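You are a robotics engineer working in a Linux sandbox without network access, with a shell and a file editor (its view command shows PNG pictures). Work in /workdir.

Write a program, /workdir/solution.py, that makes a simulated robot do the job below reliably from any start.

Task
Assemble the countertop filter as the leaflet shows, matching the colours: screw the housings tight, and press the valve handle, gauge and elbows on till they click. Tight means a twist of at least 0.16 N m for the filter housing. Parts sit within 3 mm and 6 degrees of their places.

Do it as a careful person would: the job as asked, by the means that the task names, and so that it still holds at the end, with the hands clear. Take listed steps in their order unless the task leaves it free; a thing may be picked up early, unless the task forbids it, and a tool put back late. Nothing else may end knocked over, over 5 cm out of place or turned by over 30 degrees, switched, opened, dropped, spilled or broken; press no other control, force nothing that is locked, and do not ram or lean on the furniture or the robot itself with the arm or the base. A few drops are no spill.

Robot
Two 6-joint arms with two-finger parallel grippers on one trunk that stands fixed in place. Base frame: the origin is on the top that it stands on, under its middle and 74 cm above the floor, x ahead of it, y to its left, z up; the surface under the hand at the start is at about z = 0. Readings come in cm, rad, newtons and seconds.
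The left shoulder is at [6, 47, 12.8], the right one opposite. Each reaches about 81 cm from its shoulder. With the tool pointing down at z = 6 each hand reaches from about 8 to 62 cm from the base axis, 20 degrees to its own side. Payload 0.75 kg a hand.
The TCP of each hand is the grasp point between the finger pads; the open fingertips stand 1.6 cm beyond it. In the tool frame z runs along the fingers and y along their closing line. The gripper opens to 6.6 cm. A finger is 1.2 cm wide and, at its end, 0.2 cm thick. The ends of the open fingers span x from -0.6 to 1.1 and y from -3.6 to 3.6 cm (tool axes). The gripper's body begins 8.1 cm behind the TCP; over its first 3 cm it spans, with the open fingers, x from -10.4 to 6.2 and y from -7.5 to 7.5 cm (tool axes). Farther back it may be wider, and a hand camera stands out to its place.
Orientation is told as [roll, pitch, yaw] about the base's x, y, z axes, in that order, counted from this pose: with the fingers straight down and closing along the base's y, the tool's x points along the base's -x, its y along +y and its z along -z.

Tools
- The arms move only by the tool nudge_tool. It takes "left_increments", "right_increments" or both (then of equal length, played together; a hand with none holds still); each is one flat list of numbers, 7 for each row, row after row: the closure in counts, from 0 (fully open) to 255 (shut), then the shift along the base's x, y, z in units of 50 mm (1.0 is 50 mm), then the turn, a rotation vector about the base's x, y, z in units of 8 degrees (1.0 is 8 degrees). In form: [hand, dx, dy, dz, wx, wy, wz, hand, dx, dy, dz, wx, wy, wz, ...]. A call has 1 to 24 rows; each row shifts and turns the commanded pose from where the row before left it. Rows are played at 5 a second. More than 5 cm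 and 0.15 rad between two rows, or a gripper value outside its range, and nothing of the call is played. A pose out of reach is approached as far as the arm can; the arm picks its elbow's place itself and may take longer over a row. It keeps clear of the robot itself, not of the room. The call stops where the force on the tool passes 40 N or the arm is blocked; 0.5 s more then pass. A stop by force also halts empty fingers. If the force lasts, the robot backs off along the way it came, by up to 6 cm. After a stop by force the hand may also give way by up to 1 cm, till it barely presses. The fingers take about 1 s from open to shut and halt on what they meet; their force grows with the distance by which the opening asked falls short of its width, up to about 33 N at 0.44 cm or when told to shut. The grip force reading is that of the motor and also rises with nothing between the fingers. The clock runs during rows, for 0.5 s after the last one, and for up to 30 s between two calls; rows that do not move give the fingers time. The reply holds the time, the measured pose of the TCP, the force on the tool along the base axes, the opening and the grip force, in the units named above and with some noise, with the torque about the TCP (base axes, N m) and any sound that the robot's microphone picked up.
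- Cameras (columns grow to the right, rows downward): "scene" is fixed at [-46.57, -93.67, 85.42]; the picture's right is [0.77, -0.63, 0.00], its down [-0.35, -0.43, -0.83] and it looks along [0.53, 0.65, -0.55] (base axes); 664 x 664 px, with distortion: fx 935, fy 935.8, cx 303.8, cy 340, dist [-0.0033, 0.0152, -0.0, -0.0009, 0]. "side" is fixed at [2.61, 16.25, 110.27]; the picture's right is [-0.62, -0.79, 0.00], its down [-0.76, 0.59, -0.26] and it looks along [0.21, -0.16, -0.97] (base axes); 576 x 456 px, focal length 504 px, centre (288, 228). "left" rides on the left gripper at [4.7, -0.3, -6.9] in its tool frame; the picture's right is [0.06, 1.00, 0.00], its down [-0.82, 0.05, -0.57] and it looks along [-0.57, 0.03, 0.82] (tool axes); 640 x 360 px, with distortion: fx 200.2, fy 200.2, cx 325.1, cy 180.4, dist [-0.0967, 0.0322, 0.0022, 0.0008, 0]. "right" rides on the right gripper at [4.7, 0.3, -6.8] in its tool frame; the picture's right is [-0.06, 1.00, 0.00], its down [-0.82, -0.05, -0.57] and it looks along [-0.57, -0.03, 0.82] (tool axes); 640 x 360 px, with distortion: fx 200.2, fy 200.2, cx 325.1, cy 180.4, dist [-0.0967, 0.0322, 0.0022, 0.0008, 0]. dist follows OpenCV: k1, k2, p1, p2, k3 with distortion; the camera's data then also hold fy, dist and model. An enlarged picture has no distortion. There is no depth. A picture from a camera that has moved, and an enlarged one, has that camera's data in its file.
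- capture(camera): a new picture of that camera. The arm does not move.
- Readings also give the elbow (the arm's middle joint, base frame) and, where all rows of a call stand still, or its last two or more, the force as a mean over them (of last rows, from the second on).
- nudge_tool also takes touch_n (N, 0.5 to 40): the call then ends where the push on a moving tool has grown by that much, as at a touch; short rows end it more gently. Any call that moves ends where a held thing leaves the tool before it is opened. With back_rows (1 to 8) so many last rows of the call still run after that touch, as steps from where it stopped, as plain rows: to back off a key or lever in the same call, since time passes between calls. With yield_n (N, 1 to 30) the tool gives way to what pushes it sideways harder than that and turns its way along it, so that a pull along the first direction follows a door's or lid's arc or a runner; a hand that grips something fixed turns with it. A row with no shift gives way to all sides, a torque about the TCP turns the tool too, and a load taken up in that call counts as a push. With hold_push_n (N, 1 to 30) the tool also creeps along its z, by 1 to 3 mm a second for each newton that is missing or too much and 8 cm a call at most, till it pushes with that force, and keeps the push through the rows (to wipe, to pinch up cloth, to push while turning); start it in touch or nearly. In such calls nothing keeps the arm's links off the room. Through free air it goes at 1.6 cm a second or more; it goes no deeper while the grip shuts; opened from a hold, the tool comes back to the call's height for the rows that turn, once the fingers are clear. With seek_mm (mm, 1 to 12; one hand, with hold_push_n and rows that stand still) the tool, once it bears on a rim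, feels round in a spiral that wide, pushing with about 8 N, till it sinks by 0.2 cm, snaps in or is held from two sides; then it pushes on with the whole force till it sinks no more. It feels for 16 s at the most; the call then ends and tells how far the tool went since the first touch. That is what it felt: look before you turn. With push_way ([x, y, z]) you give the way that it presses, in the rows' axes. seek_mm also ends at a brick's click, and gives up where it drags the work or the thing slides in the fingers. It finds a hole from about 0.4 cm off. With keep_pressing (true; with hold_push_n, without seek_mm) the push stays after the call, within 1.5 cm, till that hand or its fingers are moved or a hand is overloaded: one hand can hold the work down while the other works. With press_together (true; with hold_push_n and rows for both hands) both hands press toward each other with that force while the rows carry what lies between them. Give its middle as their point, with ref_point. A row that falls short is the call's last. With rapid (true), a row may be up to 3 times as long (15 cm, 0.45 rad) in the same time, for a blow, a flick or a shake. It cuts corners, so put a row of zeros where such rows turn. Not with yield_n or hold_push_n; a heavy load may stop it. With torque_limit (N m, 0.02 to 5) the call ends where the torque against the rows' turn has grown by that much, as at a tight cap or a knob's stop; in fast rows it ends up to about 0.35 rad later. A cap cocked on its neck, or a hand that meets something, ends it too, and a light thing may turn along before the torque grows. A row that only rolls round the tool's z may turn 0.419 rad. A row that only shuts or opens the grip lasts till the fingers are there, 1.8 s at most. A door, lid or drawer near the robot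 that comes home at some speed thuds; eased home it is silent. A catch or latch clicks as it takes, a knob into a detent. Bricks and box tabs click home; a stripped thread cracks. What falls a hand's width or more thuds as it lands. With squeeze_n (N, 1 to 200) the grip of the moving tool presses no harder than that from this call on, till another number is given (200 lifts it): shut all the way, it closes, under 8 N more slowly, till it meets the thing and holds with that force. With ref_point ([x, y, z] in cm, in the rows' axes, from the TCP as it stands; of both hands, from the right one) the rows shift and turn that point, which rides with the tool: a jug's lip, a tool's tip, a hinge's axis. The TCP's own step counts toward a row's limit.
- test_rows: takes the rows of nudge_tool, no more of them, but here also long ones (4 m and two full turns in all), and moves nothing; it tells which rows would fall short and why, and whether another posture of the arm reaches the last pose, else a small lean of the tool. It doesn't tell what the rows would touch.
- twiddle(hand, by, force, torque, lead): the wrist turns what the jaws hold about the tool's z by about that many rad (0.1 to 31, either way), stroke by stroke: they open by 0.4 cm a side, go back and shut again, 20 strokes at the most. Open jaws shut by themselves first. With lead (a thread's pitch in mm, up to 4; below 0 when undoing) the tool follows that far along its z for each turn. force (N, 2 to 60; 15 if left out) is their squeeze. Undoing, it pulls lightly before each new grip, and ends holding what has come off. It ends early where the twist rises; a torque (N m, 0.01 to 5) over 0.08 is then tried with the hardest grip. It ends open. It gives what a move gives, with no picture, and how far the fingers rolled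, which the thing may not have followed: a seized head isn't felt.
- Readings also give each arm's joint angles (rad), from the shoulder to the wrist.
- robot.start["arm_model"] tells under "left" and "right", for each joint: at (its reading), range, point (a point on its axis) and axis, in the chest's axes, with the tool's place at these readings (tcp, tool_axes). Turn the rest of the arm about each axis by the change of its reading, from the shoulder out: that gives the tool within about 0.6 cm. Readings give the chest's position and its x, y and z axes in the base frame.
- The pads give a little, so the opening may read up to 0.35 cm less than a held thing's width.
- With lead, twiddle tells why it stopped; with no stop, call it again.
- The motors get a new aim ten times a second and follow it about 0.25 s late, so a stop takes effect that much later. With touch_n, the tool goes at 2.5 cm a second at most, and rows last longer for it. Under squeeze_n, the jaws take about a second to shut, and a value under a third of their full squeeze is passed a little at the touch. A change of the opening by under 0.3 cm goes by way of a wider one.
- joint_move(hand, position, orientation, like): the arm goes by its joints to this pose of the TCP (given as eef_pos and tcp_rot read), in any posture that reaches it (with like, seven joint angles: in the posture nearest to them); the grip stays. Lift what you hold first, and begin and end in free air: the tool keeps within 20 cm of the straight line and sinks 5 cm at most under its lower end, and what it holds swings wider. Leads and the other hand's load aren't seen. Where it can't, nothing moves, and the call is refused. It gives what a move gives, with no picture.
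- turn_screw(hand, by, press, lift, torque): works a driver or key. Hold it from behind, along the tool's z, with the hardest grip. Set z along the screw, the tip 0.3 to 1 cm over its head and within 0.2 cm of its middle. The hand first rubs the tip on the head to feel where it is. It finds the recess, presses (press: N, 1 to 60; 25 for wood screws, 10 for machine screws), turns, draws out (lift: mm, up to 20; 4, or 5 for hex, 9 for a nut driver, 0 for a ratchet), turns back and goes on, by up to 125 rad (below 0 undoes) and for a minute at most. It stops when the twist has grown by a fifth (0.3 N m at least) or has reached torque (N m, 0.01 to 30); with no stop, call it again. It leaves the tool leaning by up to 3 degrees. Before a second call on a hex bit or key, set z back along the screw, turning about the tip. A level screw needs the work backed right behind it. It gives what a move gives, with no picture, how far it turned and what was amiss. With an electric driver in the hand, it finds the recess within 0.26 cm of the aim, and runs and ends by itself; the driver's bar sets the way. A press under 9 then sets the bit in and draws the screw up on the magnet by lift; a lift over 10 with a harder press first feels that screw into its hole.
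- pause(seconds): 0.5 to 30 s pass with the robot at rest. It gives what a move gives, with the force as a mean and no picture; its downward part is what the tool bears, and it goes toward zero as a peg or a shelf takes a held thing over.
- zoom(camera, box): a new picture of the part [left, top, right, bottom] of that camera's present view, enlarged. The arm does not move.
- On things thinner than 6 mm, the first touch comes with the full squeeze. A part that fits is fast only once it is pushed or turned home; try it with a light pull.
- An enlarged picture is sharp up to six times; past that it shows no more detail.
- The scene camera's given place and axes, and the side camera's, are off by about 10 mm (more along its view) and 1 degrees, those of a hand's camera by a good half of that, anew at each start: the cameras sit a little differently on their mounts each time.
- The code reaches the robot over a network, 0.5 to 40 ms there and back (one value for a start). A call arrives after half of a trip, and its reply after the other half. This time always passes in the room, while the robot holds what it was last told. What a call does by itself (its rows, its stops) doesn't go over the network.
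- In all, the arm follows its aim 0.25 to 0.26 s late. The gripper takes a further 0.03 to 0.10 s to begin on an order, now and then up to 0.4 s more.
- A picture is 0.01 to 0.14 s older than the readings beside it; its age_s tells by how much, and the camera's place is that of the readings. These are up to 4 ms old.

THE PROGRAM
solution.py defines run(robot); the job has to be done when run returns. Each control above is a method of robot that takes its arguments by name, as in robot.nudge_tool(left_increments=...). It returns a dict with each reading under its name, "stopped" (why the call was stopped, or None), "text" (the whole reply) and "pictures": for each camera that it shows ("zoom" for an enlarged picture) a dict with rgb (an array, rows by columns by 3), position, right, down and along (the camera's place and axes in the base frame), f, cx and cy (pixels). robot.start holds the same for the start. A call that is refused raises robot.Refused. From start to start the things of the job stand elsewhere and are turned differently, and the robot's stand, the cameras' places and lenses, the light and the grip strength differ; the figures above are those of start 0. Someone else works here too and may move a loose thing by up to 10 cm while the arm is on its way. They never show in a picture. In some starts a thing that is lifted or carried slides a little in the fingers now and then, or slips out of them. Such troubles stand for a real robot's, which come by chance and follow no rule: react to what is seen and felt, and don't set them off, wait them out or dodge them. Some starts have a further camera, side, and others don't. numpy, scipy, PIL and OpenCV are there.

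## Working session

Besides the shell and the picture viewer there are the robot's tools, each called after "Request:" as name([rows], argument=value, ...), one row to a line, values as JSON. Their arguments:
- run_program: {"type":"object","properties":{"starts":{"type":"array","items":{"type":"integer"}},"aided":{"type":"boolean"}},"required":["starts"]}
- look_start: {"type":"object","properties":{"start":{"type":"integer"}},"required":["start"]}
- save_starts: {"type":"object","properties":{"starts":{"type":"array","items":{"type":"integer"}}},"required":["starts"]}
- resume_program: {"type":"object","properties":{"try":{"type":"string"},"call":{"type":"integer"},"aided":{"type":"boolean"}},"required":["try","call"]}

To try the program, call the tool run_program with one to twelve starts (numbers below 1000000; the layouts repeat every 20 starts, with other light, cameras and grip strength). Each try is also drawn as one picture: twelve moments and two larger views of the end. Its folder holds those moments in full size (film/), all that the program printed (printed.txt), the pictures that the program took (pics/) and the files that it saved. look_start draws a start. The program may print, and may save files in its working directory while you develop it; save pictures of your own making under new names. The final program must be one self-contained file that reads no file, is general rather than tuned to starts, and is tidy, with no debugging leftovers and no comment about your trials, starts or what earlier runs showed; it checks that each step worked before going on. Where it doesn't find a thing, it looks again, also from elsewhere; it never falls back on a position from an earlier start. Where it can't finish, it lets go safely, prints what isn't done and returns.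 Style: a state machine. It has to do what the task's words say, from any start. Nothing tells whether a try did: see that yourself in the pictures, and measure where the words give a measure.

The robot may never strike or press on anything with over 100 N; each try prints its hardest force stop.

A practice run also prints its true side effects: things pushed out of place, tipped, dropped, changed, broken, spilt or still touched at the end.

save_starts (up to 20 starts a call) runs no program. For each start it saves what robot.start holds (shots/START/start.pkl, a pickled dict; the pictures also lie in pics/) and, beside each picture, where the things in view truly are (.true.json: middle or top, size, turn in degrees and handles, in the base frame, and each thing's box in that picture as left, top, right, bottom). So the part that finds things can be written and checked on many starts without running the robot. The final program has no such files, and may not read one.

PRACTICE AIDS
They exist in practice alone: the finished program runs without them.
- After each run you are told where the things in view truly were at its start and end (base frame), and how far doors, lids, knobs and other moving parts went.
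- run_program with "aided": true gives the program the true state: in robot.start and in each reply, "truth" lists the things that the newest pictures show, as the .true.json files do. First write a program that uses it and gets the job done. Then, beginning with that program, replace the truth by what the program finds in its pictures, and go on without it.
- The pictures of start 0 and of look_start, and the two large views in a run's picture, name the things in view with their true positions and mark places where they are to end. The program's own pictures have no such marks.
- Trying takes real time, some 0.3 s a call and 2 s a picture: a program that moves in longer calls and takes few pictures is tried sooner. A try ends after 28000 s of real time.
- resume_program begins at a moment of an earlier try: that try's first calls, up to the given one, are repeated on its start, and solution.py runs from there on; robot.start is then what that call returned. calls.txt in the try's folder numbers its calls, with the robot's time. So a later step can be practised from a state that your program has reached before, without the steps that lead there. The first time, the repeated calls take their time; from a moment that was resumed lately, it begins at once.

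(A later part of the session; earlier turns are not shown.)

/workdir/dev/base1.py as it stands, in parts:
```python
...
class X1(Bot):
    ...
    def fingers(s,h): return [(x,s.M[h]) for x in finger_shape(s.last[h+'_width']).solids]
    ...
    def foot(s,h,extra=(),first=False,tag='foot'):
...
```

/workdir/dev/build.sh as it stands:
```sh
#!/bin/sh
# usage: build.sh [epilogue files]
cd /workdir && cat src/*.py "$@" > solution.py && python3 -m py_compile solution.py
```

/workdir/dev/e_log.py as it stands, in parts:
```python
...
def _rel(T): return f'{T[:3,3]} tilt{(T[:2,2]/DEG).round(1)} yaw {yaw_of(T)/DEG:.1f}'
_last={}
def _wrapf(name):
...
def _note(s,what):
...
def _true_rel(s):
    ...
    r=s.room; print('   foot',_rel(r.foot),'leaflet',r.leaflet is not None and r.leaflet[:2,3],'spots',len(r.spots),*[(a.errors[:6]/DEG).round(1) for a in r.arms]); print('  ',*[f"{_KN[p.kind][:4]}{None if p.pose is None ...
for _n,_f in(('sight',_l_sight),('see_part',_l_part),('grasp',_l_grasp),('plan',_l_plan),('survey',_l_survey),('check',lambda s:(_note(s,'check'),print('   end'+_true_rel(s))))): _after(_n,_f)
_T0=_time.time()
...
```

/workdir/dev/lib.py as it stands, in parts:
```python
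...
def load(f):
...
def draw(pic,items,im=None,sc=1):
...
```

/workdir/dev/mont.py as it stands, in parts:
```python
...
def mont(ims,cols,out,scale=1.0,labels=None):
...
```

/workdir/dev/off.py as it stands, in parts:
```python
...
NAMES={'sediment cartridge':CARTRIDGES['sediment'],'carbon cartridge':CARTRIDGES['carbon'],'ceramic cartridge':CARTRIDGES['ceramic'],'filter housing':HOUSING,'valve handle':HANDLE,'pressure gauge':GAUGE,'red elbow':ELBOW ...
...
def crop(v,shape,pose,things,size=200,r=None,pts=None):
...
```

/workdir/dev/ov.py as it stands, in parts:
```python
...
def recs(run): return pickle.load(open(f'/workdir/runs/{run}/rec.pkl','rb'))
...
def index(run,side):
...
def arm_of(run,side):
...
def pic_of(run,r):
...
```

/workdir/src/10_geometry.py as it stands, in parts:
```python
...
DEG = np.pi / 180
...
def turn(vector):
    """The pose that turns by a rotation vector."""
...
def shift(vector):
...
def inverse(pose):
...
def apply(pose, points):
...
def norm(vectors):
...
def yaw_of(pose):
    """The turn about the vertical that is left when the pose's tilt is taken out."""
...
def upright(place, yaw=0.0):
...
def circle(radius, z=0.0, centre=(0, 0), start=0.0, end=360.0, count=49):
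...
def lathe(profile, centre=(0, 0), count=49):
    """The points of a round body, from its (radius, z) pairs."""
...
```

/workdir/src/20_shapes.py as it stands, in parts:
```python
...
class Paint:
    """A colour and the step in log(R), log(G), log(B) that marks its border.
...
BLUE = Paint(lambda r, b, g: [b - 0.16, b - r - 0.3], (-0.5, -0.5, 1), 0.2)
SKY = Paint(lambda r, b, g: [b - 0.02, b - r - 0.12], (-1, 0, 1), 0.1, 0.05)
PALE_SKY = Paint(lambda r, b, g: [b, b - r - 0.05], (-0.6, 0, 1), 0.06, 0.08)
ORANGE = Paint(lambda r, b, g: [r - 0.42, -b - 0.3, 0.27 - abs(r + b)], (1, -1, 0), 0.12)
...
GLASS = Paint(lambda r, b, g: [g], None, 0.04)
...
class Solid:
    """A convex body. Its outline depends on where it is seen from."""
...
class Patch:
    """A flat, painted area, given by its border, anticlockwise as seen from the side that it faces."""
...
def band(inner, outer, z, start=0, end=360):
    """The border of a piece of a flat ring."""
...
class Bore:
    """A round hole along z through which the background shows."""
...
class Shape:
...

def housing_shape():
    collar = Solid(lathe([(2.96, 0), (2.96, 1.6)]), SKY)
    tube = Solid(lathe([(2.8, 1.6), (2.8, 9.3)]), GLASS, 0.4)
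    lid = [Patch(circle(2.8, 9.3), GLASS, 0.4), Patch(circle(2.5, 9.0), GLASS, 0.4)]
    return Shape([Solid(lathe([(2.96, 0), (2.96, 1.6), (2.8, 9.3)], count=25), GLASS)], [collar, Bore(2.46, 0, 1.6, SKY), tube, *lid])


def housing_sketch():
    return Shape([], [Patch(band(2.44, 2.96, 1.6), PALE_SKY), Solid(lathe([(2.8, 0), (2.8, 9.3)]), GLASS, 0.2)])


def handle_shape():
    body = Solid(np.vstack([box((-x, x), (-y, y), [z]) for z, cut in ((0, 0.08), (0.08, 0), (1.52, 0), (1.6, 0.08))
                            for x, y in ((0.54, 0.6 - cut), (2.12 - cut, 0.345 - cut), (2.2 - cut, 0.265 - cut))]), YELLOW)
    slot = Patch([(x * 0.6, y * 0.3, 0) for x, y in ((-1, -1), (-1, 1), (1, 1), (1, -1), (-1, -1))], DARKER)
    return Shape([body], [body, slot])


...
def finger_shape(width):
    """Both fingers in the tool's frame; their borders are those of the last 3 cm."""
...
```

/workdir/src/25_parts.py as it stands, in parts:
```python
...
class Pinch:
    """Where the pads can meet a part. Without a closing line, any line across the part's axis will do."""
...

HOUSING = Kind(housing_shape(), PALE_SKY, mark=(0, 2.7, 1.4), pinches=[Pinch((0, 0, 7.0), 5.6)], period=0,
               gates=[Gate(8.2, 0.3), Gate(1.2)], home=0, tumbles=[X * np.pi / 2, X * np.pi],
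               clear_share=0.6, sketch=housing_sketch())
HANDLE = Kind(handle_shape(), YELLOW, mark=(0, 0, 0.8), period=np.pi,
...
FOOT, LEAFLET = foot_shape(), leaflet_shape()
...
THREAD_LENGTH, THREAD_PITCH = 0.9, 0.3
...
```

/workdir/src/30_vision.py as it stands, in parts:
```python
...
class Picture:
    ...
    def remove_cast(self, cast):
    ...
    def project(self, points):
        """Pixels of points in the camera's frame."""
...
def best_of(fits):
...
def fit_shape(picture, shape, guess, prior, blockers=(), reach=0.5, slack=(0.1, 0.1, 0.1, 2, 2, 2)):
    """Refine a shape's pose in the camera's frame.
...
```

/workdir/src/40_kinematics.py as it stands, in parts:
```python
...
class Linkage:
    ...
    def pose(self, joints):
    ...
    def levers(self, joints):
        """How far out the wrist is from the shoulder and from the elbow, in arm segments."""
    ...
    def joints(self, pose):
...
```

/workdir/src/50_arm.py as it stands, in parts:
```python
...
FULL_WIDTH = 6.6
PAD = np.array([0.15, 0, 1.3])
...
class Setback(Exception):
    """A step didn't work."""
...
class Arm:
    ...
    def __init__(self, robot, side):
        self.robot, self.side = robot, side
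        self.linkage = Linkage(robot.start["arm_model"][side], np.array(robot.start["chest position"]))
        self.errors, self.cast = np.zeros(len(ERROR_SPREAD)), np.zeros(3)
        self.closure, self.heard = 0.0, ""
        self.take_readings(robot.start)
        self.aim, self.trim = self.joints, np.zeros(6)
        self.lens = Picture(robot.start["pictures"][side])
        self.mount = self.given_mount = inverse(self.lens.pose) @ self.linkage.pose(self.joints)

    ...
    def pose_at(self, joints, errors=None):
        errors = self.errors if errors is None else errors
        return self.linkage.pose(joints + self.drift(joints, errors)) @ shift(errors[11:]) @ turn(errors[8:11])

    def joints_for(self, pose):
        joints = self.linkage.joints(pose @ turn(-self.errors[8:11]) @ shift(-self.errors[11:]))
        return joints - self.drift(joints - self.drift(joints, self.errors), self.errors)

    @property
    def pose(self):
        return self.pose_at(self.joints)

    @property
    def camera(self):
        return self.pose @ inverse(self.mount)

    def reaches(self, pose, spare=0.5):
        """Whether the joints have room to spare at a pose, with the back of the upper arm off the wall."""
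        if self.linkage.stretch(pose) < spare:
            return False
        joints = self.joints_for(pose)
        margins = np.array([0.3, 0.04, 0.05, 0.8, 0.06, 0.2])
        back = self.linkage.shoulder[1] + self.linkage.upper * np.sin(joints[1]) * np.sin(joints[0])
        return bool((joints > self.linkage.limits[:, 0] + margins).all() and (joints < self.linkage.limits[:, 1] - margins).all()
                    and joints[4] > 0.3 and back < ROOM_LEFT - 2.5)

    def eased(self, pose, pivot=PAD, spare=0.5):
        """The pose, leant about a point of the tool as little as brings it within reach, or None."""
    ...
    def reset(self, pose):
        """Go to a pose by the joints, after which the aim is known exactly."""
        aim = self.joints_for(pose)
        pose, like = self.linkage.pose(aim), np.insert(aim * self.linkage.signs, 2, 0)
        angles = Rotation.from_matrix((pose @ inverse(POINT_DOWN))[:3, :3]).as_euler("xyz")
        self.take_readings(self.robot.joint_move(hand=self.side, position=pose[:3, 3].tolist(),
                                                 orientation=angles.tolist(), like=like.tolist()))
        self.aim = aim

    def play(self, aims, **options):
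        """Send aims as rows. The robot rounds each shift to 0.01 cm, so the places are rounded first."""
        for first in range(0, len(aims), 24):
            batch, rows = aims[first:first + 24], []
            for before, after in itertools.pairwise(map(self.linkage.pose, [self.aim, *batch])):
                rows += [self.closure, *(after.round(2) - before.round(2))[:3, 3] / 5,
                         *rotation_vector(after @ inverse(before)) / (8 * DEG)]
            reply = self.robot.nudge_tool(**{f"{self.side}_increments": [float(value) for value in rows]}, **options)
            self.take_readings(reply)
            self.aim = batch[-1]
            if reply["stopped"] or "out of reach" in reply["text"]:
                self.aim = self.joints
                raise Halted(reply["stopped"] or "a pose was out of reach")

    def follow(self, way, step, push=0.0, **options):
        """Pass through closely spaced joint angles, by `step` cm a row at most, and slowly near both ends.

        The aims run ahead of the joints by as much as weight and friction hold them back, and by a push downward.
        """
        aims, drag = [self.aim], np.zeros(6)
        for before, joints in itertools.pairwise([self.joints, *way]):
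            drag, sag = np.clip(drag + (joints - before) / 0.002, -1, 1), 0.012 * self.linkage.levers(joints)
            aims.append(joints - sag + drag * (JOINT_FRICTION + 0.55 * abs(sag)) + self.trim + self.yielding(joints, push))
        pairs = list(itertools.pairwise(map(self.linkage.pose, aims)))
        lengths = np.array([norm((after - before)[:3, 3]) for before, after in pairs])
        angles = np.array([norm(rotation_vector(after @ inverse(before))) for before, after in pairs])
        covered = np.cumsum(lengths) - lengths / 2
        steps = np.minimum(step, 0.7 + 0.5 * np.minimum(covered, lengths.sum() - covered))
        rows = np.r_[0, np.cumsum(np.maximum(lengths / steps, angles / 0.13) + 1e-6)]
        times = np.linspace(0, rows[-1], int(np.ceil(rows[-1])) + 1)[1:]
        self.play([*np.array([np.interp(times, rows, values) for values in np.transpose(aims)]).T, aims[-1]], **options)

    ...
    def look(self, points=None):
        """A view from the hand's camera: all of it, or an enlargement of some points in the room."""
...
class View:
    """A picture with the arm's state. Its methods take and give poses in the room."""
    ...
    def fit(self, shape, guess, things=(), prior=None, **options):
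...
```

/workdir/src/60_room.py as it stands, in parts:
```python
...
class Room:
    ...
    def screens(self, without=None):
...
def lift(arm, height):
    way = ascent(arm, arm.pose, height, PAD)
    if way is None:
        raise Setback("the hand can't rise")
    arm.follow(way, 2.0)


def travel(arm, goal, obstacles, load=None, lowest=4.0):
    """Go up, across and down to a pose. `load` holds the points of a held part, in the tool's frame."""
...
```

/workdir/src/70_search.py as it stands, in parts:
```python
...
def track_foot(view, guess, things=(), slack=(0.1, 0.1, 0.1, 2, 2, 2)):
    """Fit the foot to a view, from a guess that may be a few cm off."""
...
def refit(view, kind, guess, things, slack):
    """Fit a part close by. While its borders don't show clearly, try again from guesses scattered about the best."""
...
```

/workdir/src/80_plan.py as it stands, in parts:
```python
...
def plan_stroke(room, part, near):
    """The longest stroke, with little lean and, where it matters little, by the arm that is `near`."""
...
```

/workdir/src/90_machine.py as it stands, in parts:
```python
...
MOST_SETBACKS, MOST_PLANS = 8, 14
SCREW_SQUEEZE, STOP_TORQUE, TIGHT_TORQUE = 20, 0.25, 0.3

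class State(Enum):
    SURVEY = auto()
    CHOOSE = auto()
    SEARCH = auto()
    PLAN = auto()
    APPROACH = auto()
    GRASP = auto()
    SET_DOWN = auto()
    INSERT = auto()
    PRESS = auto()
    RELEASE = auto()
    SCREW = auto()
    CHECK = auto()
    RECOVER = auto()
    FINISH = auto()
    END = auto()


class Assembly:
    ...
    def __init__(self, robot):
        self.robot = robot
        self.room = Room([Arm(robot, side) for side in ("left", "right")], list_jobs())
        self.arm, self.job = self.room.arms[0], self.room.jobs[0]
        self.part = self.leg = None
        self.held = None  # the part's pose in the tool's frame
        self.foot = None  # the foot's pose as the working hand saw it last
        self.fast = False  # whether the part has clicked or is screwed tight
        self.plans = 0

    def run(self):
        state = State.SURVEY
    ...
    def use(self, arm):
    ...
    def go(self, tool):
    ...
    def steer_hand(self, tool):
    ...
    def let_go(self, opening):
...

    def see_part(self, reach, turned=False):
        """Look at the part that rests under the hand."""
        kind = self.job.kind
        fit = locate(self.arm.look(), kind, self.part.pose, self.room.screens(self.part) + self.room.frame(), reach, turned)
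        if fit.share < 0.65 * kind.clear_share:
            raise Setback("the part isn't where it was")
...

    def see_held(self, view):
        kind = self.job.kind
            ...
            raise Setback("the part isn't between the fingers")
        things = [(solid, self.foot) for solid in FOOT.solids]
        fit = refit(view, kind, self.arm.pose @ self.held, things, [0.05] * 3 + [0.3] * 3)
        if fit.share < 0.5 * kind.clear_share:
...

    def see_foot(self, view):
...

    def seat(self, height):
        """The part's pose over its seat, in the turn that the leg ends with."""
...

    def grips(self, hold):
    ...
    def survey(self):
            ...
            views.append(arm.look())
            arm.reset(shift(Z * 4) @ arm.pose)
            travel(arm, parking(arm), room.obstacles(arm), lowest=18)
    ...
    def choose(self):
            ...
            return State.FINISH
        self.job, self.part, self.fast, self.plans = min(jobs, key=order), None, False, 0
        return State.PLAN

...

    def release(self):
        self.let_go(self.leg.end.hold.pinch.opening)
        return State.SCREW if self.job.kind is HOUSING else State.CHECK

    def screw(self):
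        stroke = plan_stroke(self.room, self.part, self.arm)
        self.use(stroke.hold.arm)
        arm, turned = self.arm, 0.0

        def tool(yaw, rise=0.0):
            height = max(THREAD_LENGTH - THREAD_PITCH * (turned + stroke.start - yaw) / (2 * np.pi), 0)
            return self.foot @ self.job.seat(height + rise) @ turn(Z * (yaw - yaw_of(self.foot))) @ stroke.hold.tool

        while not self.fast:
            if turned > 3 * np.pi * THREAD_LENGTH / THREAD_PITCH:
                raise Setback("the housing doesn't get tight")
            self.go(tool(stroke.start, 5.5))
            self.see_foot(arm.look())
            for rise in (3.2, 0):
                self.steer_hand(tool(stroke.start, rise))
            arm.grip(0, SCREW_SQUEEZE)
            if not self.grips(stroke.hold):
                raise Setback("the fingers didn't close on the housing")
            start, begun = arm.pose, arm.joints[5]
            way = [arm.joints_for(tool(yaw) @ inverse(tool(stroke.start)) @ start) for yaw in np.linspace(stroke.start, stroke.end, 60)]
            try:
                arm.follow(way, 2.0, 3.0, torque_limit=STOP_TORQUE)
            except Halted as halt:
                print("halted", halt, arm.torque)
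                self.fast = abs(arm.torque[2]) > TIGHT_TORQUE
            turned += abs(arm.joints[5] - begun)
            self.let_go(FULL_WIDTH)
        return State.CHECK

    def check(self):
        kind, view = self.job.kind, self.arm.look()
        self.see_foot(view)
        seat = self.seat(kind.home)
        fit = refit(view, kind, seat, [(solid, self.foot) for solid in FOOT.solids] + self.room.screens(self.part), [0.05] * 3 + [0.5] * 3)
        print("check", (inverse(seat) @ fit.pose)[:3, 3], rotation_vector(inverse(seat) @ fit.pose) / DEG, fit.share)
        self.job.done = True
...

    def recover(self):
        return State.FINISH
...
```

View /workdir/v/a.png

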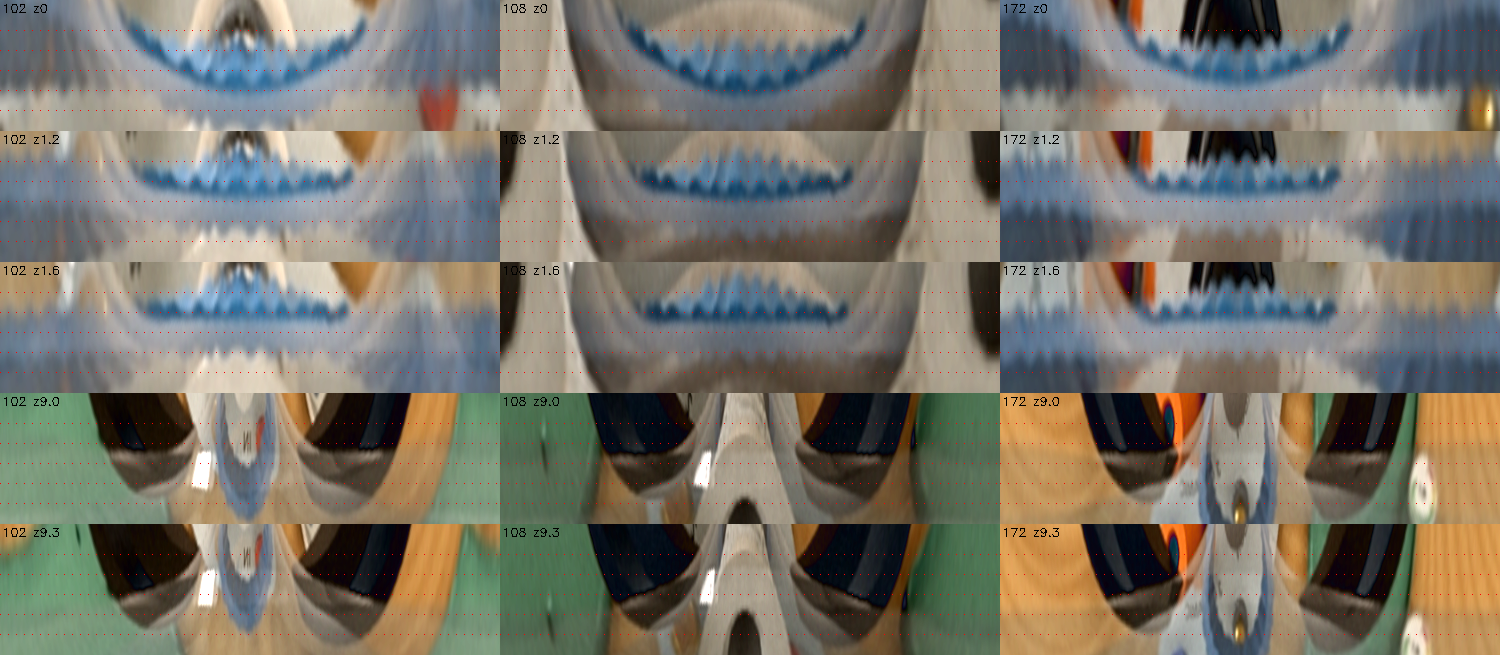

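```bash
cd /workdir && python3 - <<'E'
import re
f='src/20_shapes.py'; s=open(f).read()
a=s.index('def housing_shape'); b=s.index('def handle_shape')
s=s[:a]+'''def housing_shape():
    collar = Solid(lathe([(2.87, 0), (2.87, 1.6)]), PALE_SKY)
    tube = Solid(lathe([(2.7, 1.6), (2.7, 9.05)]), GLASS, 0.5)
    body = Solid(lathe([(2.87, 0), (2.87, 1.6), (2.7, 9.3)], count=25), GLASS)
    return Shape([body], [collar, Bore(2.39, 0, 1.6, PALE_SKY), tube, Patch(circle(2.42, 9.0), GLASS, 0.2)])


def housing_sketch():
    return Shape([], [Patch(band(2.38, 2.88, 1.6), PALE_SKY), Solid(lathe([(2.7, 0), (2.7, 9.1)]), GLASS, 0.2)])


'''+s[b:]
s=s.replace('''SKY = Paint(lambda r, b, g: [b - 0.02, b - r - 0.12], (-1, 0, 1), 0.1, 0.05)
PALE''','PALE')
open(f,'w').write(s)
E
cd dev && cat > t22.py <<'E'
from ov import *
def tp(t):
    T=upright([*t['centre'][:2],t['foot_top_z'][0]+(3 if t['name']=='filter foot' else 0)],t.get('yaw',0)*DEG)
    return T@shift(Y*0.53) if 'elbow' in t['name'] else T
if __name__=='__main__':
  run=sys.argv[1]; R=recs(run); ims=[]
  for r in R:
    if r['kind']!='filter housing': continue
    p=pic_of(run,r); c=inverse(r['camera']); k=HOUSING
    bl=[(s,r['mount']) for s in finger_shape(r['width']).solids]+[(s,c@T) for kk,T in r['placed'] for s in NAMES[kk].screens]+[(s,c@r['foot']) for s in FOOT.solids]
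    g=c@r['part']; g[:3,3]*=0.97
    f=fit_shape(p,k.shape,g,g,bl,0.25,[0.05]*3+[0.3]*3); T=r['camera']@f.pose
    if r['what'] in('sight','check'):
        F=[tp(t) for t in r['truth'] if t['name']=='filter foot'][0]
        P=min([inverse(F)@tp(t) for t in r['truth'] if t['name']=='filter housing'],key=lambda T:norm(T[:2,3]-r['place']))
        E=inverse(r['foot'])@T; print(r['n'],r['what'],(E-P)[:3,3],(E[:2,2]/DEG).round(1),round(f.share,2),(inverse(r['mount'])@f.pose)[:3,3])
    else: print(r['n'],r['what'],T[:3,3],(T[:2,2]/DEG).round(1),round(f.share,2),(inverse(r['mount'])@f.pose)[:3,3])
    if r['n'] in map(int,sys.argv[2:]):
        uv=p.project(apply(f.pose,k.shape.points)); m=(uv.min(0)+uv.max(0))/2; h=np.ptp(uv,axis=0).max()/2+8
        ims.append(cv2.resize(cv2.getRectSubPix(draw(p,[(k.shape,f.pose,bl)],sc=3),(int(6*h),int(6*h)),tuple(map(float,3*m))),(500,500)))
  if ims: mont(ims,3,'/workdir/v/a.png')
E
python3 t22.py 020_start0 93 100 102 108 153 194
```

```text
93 part [ 20.156 -21.903  -0.109] [-0.1 -0.3] 0.86 [ 0.987 -0.061 14.849]
95 part [ 20.155 -21.849  -0.13 ] [-0.2 -0. ] 0.86 [ 1.305  0.061 11.08 ]
97 part [ 20.137 -21.856  -0.061] [-0.   0.3] 0.73 [0.979 0.139 7.663]
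100 held [ 20.049 -21.982   3.201] [0.1 0. ] 0.82 [0.963 0.008 7.663]
102 sight [ 0.016  0.04  -0.007] [ 0.1 -0.2] 0.72 [0.986 0.008 7.671]
104 sight [ 0.012 -0.054 -0.089] [-0.1  0.1] 0.72 [0.978 0.008 7.67 ]
106 sight [ 0.059 -0.014 -0.012] [-0.   0.1] 0.67 [0.975 0.018 7.66 ]
108 sight [ 0.037 -0.118 -0.042] [-0.2  0.4] 0.65 [0.978 0.023 7.674]
110 sight [ 0.039 -0.027 -0.055] [-0.   0.5] 0.67 [0.977 0.024 7.666]
112 sight [ 0.058 -0.121 -0.083] [-0.1  0.9] 0.69 [0.969 0.016 7.685]
153 check [0.013 0.071 1.347] [ 0.3 -0.2] 0.37 [ 0.833  0.278 14.326]
155 part [ 36.631 -17.036  -0.051] [-0.1  0.2] 0.86 [ 0.662  0.016 15.901]
157 part [ 36.709 -16.978  -0.119] [-0.5 -0.2] 0.87 [ 1.075  0.455 12.307]
159 part [ 36.676 -17.003  -0.095] [-0.4 -0.1] 0.88 [ 0.69   0.105 11.805]
161 part [ 36.686 -16.97   -0.115] [-0.4 -0.2] 0.86 [ 0.549  0.212 11.313]
163 part [ 36.682 -16.974  -0.074] [-0.2  0.1] 0.8 [0.575 0.167 8.407]
165 part [ 36.684 -16.984  -0.068] [-0.2  0.1] 0.76 [0.527 0.004 8.37 ]
167 part [ 36.667 -16.972  -0.064] [-0.2  0.1] 0.79 [0.564 0.105 8.148]
170 held [ 36.864 -16.893   3.908] [-0.8 -0.4] 0.8 [0.531 0.044 8.138]
172 sight [ 0.17  -0.109  0.055] [-0.5  1.7] 0.73 [0.54  0.038 8.131]
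174 sight [ 0.07  -0.07   0.012] [-0.1  1.7] 0.71 [0.545 0.045 8.122]
176 sight [-0.005 -0.019  0.013] [0.3 1.3] 0.65 [0.551 0.04  8.096]
178 sight [ 0.051 -0.046 -0.02 ] [0.4 1.3] 0.64 [0.551 0.035 8.096]
180 sight [ 0.023 -0.107  0.099] [0.4 1.3] 0.65 [0.547 0.04  8.096]
182 sight [ 0.012 -0.112  0.02 ] [0.5 1.1] 0.64 [0.553 0.047 8.099]
184 sight [ 0.039 -0.05   0.082] [0.2 1. ] 0.63 [0.547 0.043 8.098]
186 sight [ 0.051 -0.129  0.036] [0.2 1.6] 0.61 [0.546 0.052 8.105]
188 sight [ 0.053 -0.038  0.06 ] [0.1 1.2] 0.58 [0.569 0.063 8.096]
190 sight [ 0.059 -0.031 -0.003] [-0.1  1.3] 0.62 [0.567 0.056 8.095]
192 sight [ 0.007 -0.076 -0.017] [-0.   1.3] 0.66 [0.562 0.031 8.112]
194 sight [ 0.037 -0.131  0.052] [-0.2  1.2] 0.64 [0.56  0.039 8.096]
196 sight [ 0.051 -0.121 -0.02 ] [-0.1  1.2] 0.63 [0.559 0.03  8.117]
198 sight [-0.036 -0.163  0.057] [0.1 1.5] 0.64 [0.559 0.037 8.087]
```

View /workdir/v/a.png

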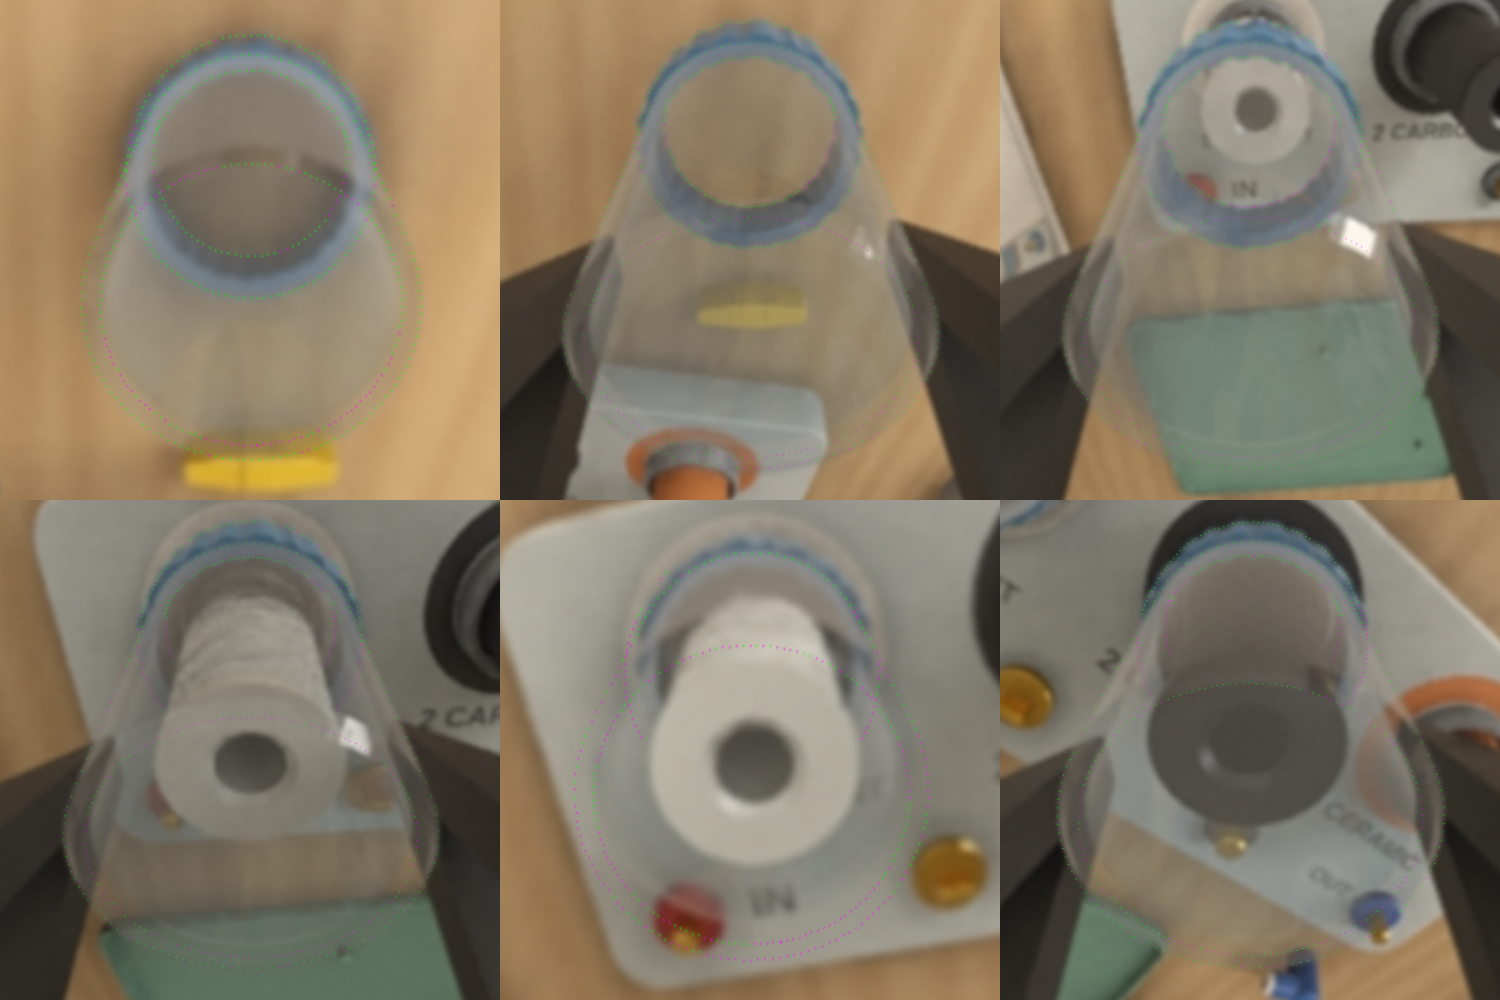

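```bash
cd /workdir && sed -n '113,125p;200,215p' runs/020_start0/calls.txt | cut -c1-150; cd dev; cat > t23.py <<'E'
import json,glob,sys,os
for f in sorted(glob.glob('/workdir/runs/020_start0/pics/*.json'))[-22:]:
    j=json.load(open(f)); print(os.path.basename(f),list(j)[:14] if f.endswith('xx') else '',j.get('position'))
E
python3 t23.py; ls ../runs/020_start0/pics | tail -5
```

```text
113 205.2 s nudge_tool
114 206.9 s nudge_tool
115 211.4 s nudge_tool
116 211.4 s capture
117 213.2 s nudge_tool
118 215.4 s nudge_tool
119 217.2 s nudge_tool
120 222.5 s nudge_tool
121 227.1 s nudge_tool
122 228.4 s nudge_tool
123 230.1 s nudge_tool
124 235.5 s nudge_tool
125 240.1 s nudge_tool
200 385.5 s nudge_tool
201 389.0 s nudge_tool
202 389.0 s capture
203 392.4 s nudge_tool
204 394.9 s nudge_tool
205 396.6 s nudge_tool
206 402.4 s nudge_tool
207 406.7 s nudge_tool
208 408.0 s nudge_tool
209 409.7 s nudge_tool
210 415.2 s nudge_tool
211 419.5 s nudge_tool
212 419.6 s capture
213 422.2 s nudge_tool
214 425.1 s nudge_tool
215 426.8 s nudge_tool
196_right.json  [33.8, -20.2, 14.4]
199_right.json  [33.81, -20.23, 18.29]
202_right.json  [32.18, -8.68, 30.15]
204_right.json  [32.14, -8.71, 28.53]
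206_right.json  [32.13, -8.66, 27.28]
208_right.json  [32.06, -8.58, 27.24]
210_right.json  [32.0, -8.5, 27.33]
212_right.json  [31.97, -8.51, 27.16]
214_right.json  [31.9, -8.53, 27.04]
216_right.json  [31.86, -8.71, 21.48]
219_right.json  [31.88, -8.69, 20.29]
221_right.json  [31.82, -8.72, 19.75]
223_right.json  [31.78, -8.78, 19.55]
225_right.json  [31.77, -8.81, 19.42]
227_right.json  [31.75, -8.83, 19.65]
229_right.json  [31.78, -8.86, 18.98]
234_right.json  [33.56, -2.36, 25.51]
245_right.json  [33.46, -2.68, 25.76]
256_right.json  [33.46, -2.64, 25.52]
267_right.json  [33.59, -2.54, 24.91]
279_right.json  [33.61, -2.55, 24.58]
290_right.json  [33.54, -2.68, 24.57]
267_right.png
279_right.json
279_right.png
290_right.json
290_right.png
```

View /workdir/runs/020_start0/film.png

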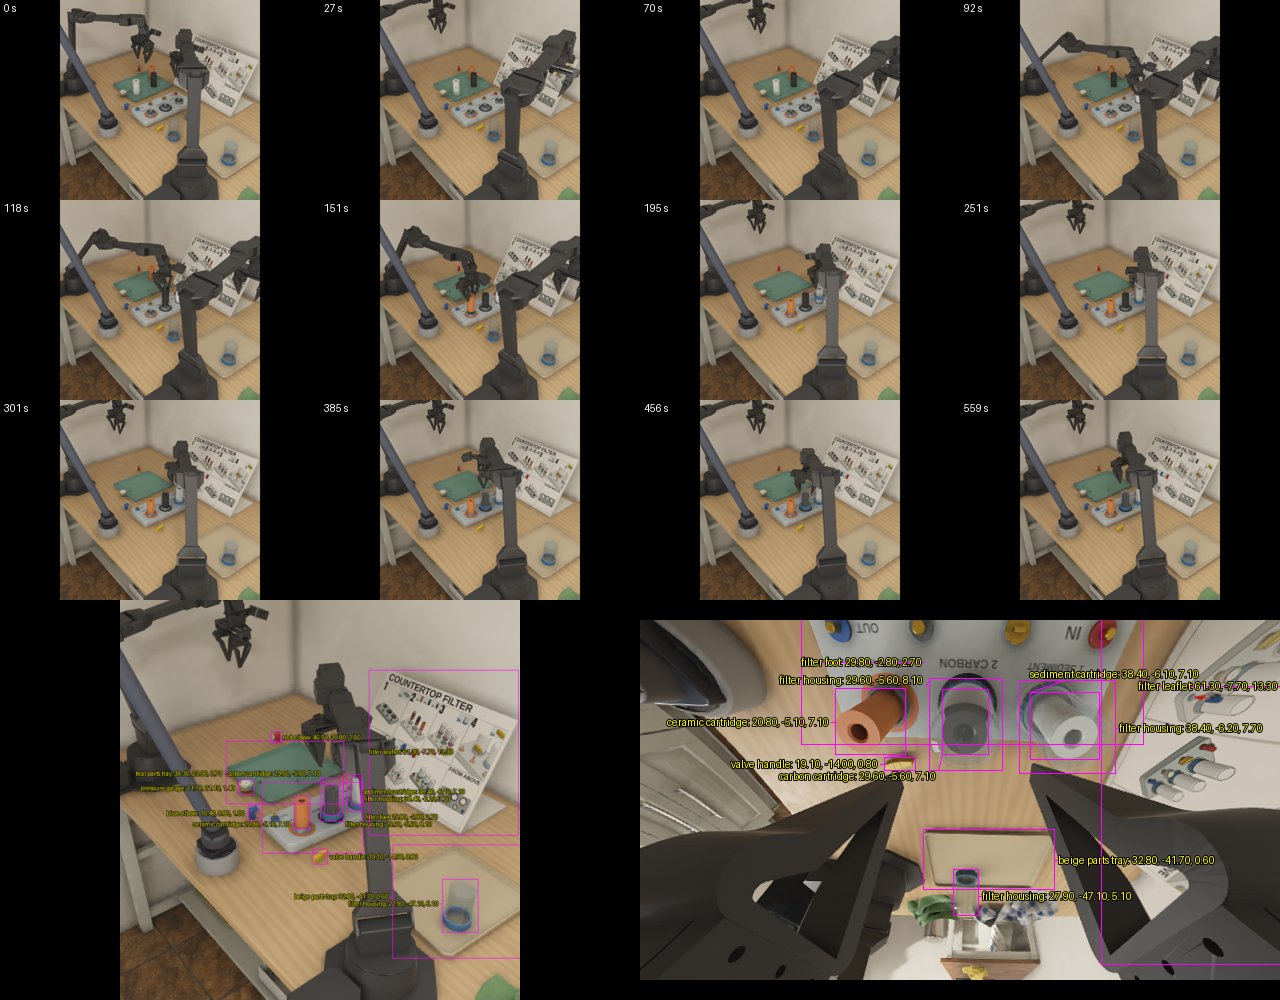

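```bash
cd /workdir/dev; cat > t23.py <<'E'
from ov import *
run='020_start0'; R=recs(run); r=R[-1]; a=arm_of(run,'right'); a.mount=r['mount']; ims=[]
for n in (234,245,256,267,279,290):
    p=load(f'/workdir/runs/{run}/pics/{n}_right.png'); p.remove_cast(r['cast']); v=View(a,p,a.linkage.joints(p.pose@a.given_mount),6.6)
    th=lambda F:[(s,F@inverse(r['foot'])@T) for kk,T in r['placed'] for s in NAMES[kk].screens]
    F=track_foot(v,r['foot'],th(r['foot'])); F=track_foot(v,F.pose,th(F.pose)); seat=F.pose@shift([*r['place'],0])
    things=th(F.pose)+[(s,F.pose) for s in FOOT.solids]
    f=best_of(v.fit(HOUSING.shape,seat@shift(Z*h),things,reach=0.15,slack=[0.02]*3+[0.03,0.03,0.5]) for h in (0,0.4,0.8,1.2))
    print(n,F.share,p6(inverse(seat)@f.pose),f.share,p6(inverse(seat)@a.pose_at(v.joints))[:3]); ims.append(crop(v,HOUSING.shape,f.pose,things,400))
mont(ims,3,'/workdir/v/a.png')
E
python3 t23.py
```

```text
234 0.6678048780487806 [-0.    -0.004  0.84  -0.    -0.207  0.008] 0.6979458450046686 [-0.116 -0.283 16.001]
245 0.6523122094445806 [ 0.    -0.002  0.784 -0.293 -0.155  0.015] 0.691549295774648 [-0.04  -0.026 16.193]
256 0.6645476772616137 [ 0.005 -0.004  0.762 -0.163 -0.247 -0.01 ] 0.6604127579737337 [-0.022 -0.153 15.956]
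267 0.6516472868217054 [ 0.004 -0.004  0.844 -0.059 -0.028 -0.006] 0.6710766423357665 [-0.115 -0.193 15.381]
279 0.6661877394636014 [ 0.007 -0.009  0.812 -0.202 -0.008  0.017] 0.6795104261106073 [-0.131 -0.179 15.054]
290 0.6599375150204277 [-0.005 -0.006  0.604  0.102 -0.118  0.007] 0.661070780399274 [-0.133 -0.211 15.039]
```

View /workdir/v/a.png

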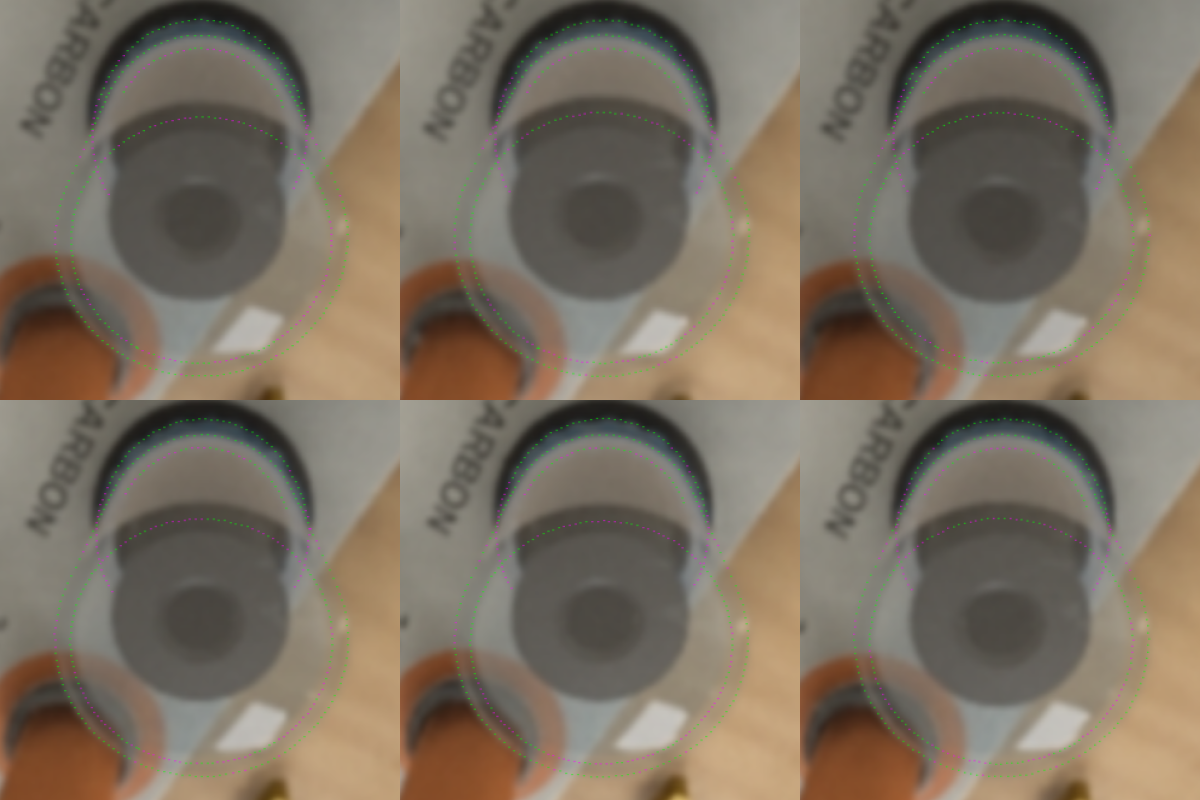

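```bash
cd /workdir && cat > dev/ed.py <<'E'
def sub(f,a,b,count=1):
    import glob
    f=glob.glob(f'/workdir/src/{f}*')[0] if '/' not in f else f
    s=open(f).read()
    assert s.count(a)>=1,(f,a[:60],'missing')
    assert count!=1 or s.count(a)==1,(f,a[:60],s.count(a))
    open(f,'w').write(s.replace(a,b))
def span(f,a,b,new):
    import glob
    f=glob.glob(f'/workdir/src/{f}*')[0] if '/' not in f else f
    s=open(f).read(); i=s.index(a); j=s.index(b,i) if b else len(s)
    open(f,'w').write(s[:i]+new+s[j:])
E
cd dev && python3 - <<'E'
from ed import *
sub('25','Pinch((0, 0, 7.0), 5.6)','Pinch((0, 0, 7.0), 5.4)')
sub('25','clear_share=0.6, sketch','clear_share=0.6, sketch')
sub('50','''        self.aim, self.trim = self.joints, np.zeros(6)
''','''        self.aim, self.trim, self.adrift = self.joints, np.zeros(6), True
''')
sub('50','''    @property
    def camera(self):
        return self.pose @ inverse(self.mount)

    def reaches''','''    @property
    def camera(self):
        return self.pose @ inverse(self.mount)

    @property
    def twist(self):
        return abs(self.torque @ self.pose[:3, 2])

    def sag(self, joints):
        return 0.012 * self.linkage.levers(joints)

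    def reaches''')
sub('50','''        aim = self.joints_for(pose)
        pose, like''','''        aim = self.joints_for(pose)
        aim -= self.sag(aim)
        pose, like''')
sub('50','''like=like.tolist()))
        self.aim = aim
''','''like=like.tolist()))
        self.aim, self.adrift = aim, False
''')
sub('50','''                self.aim = self.joints
''','''                self.aim, self.adrift = self.joints - self.sag(self.joints), True
''')
sub('50','-1, 1), 0.012 * self.linkage.levers(joints)','-1, 1), self.sag(joints)')
sub('60','''    arm.follow(way, 2.0)
''','''    arm.follow(way, 2.0)
    if arm.adrift:
        arm.reset(arm.pose_at(way[-1]))
''')
sub('90','''            arm.reset(shift(Z * 4) @ arm.pose)''','''            arm.reset(shift(Z * 3) @ arm.pose)''')
sub('90','''    SCREW = auto()
''','''    STRADDLE = auto()
    SCREW = auto()
    TIGHTEN = auto()
''')
sub('90','self.part = self.leg = None','self.part = self.leg = self.stroke = None')
sub('90','''        things = [(solid, self.foot) for solid in FOOT.solids]
        fit = refit(view, kind, self.arm.pose @ self.held, things, [0.05] * 3 + [0.3] * 3)''','''        fit = refit(view, kind, self.arm.pose @ self.held, self.surroundings(), [0.05] * 3 + [0.3] * 3)''')
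sub('90','''    def see_part(self''','''    def surroundings(self):
        return self.room.screens(self.part) + [(solid, self.foot) for solid in FOOT.solids]

    def see_part(self''')
sub('90','''    def seat(self, height):''','''    def see_seated(self):
        """The pose of the part that the hand has let go of, counted from where it should sit."""
        kind, view = self.job.kind, self.arm.look()
        self.see_foot(view)
        fit = best_of(view.fit(kind.shape, self.seat(height), self.surroundings(), reach=0.2, slack=(0.02, 0.02, 0.1, 0.1, 0.1, 0.4))
                      for height in np.linspace(kind.home, kind.gates[-1].height, 4))
        if fit.share < 0.6 * kind.clear_share:
            raise Setback("the part isn't on its seat")
        self.part.pose = fit.pose
        return inverse(self.seat(kind.home)) @ fit.pose

    def seat(self, height):''')
span('90','    def release(self)','    def recover(self)','''    def release(self):
        self.let_go(self.leg.end.hold.pinch.opening)
        return State.STRADDLE if self.job.kind is HOUSING and not self.fast else State.CHECK

    def on_housing(self, yaw, rise=0.0):
        """The tool's pose for a turn of the housing."""
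        height = (inverse(self.foot) @ self.part.pose)[2, 3]
        return self.foot @ self.job.seat(height + rise) @ turn(Z * (yaw - yaw_of(self.foot))) @ self.stroke.hold.tool

    def straddle(self):
        self.stroke = plan_stroke(self.room, self.part, self.arm)
        self.use(self.stroke.hold.arm)
        self.go(self.on_housing(self.stroke.start, 5.5))
        for rise in (3.2, 0.5):
            self.see_seated()
            self.steer_hand(self.on_housing(self.stroke.start, rise))
        return State.SCREW

    def screw(self):
        """One stroke clockwise under a light push, and back with open fingers."""
        arm, stroke = self.arm, self.stroke
        if self.turned > 4 * np.pi * THREAD_LENGTH / THREAD_PITCH:
            raise Setback("the housing doesn't get tight")
        self.see_seated()
        self.steer_hand(self.on_housing(stroke.start))
        arm.grip(0, SCREW_SQUEEZE)
        if not self.grips(stroke.hold):
            raise Setback("the fingers didn't close on the housing")
        grip = inverse(self.on_housing(stroke.start)) @ arm.pose
        way = [arm.joints_for(self.on_housing(yaw, THREAD_PITCH * (yaw - stroke.start) / (2 * np.pi)) @ grip)
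               for yaw in np.linspace(stroke.start, stroke.end, 60)]
        self.turned += stroke.start - stroke.end
        try:
            arm.follow(way, 2.0, SCREW_PUSH, torque_limit=STOP_TORQUE)
        except Halted:
            return State.TIGHTEN
        if arm.twist > STOP_TORQUE:
            return State.TIGHTEN
        arm.grip(FULL_WIDTH)
        arm.follow(way[::-1], 2.0)
        return State.SCREW

    def tighten(self):
        """Wind the wrist up in small steps till the twist, less the wrist's own friction, is enough."""
        arm = self.arm
        arm.grip(0)
        for _ in range(10):
            self.fast = arm.twist > TIGHT_TORQUE
            if not self.fast:
                arm.play([arm.aim + [0, 0, 0, 0, 0, 0.012]] * 2)
        return State.RELEASE

    def check(self):
        miss = self.see_seated()
        self.job.done = True
        self.room.parts.remove(self.part)
        return State.CHOOSE

''')
sub('90','SCREW_SQUEEZE, STOP_TORQUE, TIGHT_TORQUE = 20, 0.25, 0.3','SCREW_SQUEEZE, SCREW_PUSH, STOP_TORQUE, TIGHT_TORQUE = 20, 4, 0.25, 0.35')
sub('90','''        self.plans = 0

''','''        self.plans, self.turned = 0, 0.0

''')
sub('90','''        self.job, self.part, self.fast, self.plans = min(jobs, key=order), None, False, 0
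''','''        self.job, self.part = min(jobs, key=order), None
        self.fast, self.plans, self.turned = False, 0, 0.0
''')
L='/workdir/dev/e_log.py'
sub(L,'''for _n,_f in(('sight',_l_sight)''','''_wrapf('best_of')
def _l_seated(s):
    f=_last['foot']; _note(s,'check')
    print(f"   {s.robot.n} seated {_rel(inverse(s.seat(s.job.kind.home))@s.part.pose)} sh {_last['best_of'].share:.2f} foot {f.share:.2f}/{f.shown:.0f} pad {apply(inverse(s.foot@s.job.seat(0))@s.arm.pose,PAD)}"+_true_rel(s))
def _l_screw(s): print(f"   twist {s.arm.twist:.2f} F {s.arm.force} turned {s.turned:.1f} fast {s.fast}")
def _l_straddle(s): print(f"   stroke {s.stroke.hold.arm.side} {s.stroke.start-s.stroke.end:.1f} lean {np.degrees(np.arcsin(-s.stroke.hold.tool[2,0])):.0f}")
for _n,_f in(('sight',_l_sight),('see_seated',_l_seated),('screw',_l_screw),('tighten',_l_screw),('press',_l_screw),('straddle',_l_straddle)''')
sub(L,''',('check',lambda s:(_note(s,'check'),print('   end'+_true_rel(s))))''','')
E
./build.sh dev/e_log.py
```

```text
(no output)
```

Request:
run_program(starts=[0], aided=true)

```text
start 0: the program ran to its end; ended at 695 s after 352 calls; force stops 0; side effects: none; picture: runs/021_start0/film.png
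truly, at the start (base frame, cm): filter foot middle [29.8, -2.7, 2.7], turned 177.0 degrees; sediment cartridge middle [28.6, 18.0, 4.5], turned 111.0 degrees; carbon cartridge middle [41.2, 18.5, 4.5], turned -157.0 degrees; ceramic cartridge middle [45.6, 25.9, 4.5], turned 139.0 degrees; filter housing middle [36.7, -17.0, 4.7], turned -104.0 degrees; filter housing middle [27.9, -47.1, 5.1], turned 162.0 degrees; filter housing middle [20.4, -22.2, 4.7], turned 6.0 degrees; valve handle middle [19.1, -14.0, 0.8], turned 7.0 degrees; pressure gauge middle [21.7, 21.1, 1.4], turned 147.0 degrees; red elbow middle [45.5, 39.8, 1.6], turned -81.0 degrees; blue elbow middle [16.4, 9.8, 1.6], turned 104.0 degrees; teal parts tray middle [36.3, 23.0, 0.7], turned -90.0 degrees; filter leaflet middle [61.3, -7.7, 13.3], turned -90.0 degrees; beige parts tray middle [32.8, -41.7, 0.6], turned -93.0 degrees
truly, at the end (base frame, cm): filter foot middle [29.8, -2.8, 2.7], turned 177.0 degrees; sediment cartridge middle [38.4, -6.1, 7.1], turned 80.0 degrees; carbon cartridge middle [29.7, -5.6, 7.1], turned 165.0 degrees; ceramic cartridge middle [20.9, -5.1, 7.1], turned 84.0 degrees; filter housing middle [20.9, -5.1, 7.7], turned -90.0 degrees; filter housing middle [38.4, -6.1, 7.7], turned 74.0 degrees; filter housing middle [29.6, -5.6, 7.7], turned 33.0 degrees; valve handle middle [34.4, 1.2, 4.3], turned 176.0 degrees; pressure gauge middle [21.7, 21.1, 1.4], turned 147.0 degrees; red elbow middle [45.5, 39.8, 1.6], turned -81.0 degrees; blue elbow middle [16.4, 9.8, 1.6], turned 104.0 degrees; teal parts tray middle [36.3, 23.0, 0.7], turned -90.0 degrees; beige parts tray middle [32.8, -41.7, 0.6], turned -93.0 degrees; blue checked towel middle [42.7,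 -69.3, 1.6], its own corners [[29.3, -68.2, 0.1], [33.7, -75.6, 0.5], [56.6, -68.1, 0.3], [46.5, -55.6, 0.1]], 30% lying open; green napkin middle [14.8, -68.6, 1.8], its own corners [[11.7, -67.0, 0.1], [10.7, -79.1, 1.0], [24.3, -68.1, 5.1], [21.8, -60.9, 0.1]], 30% lying open
gauge, approach: the part isn't where it was
Not done: gauge, red elbow, blue elbow
```

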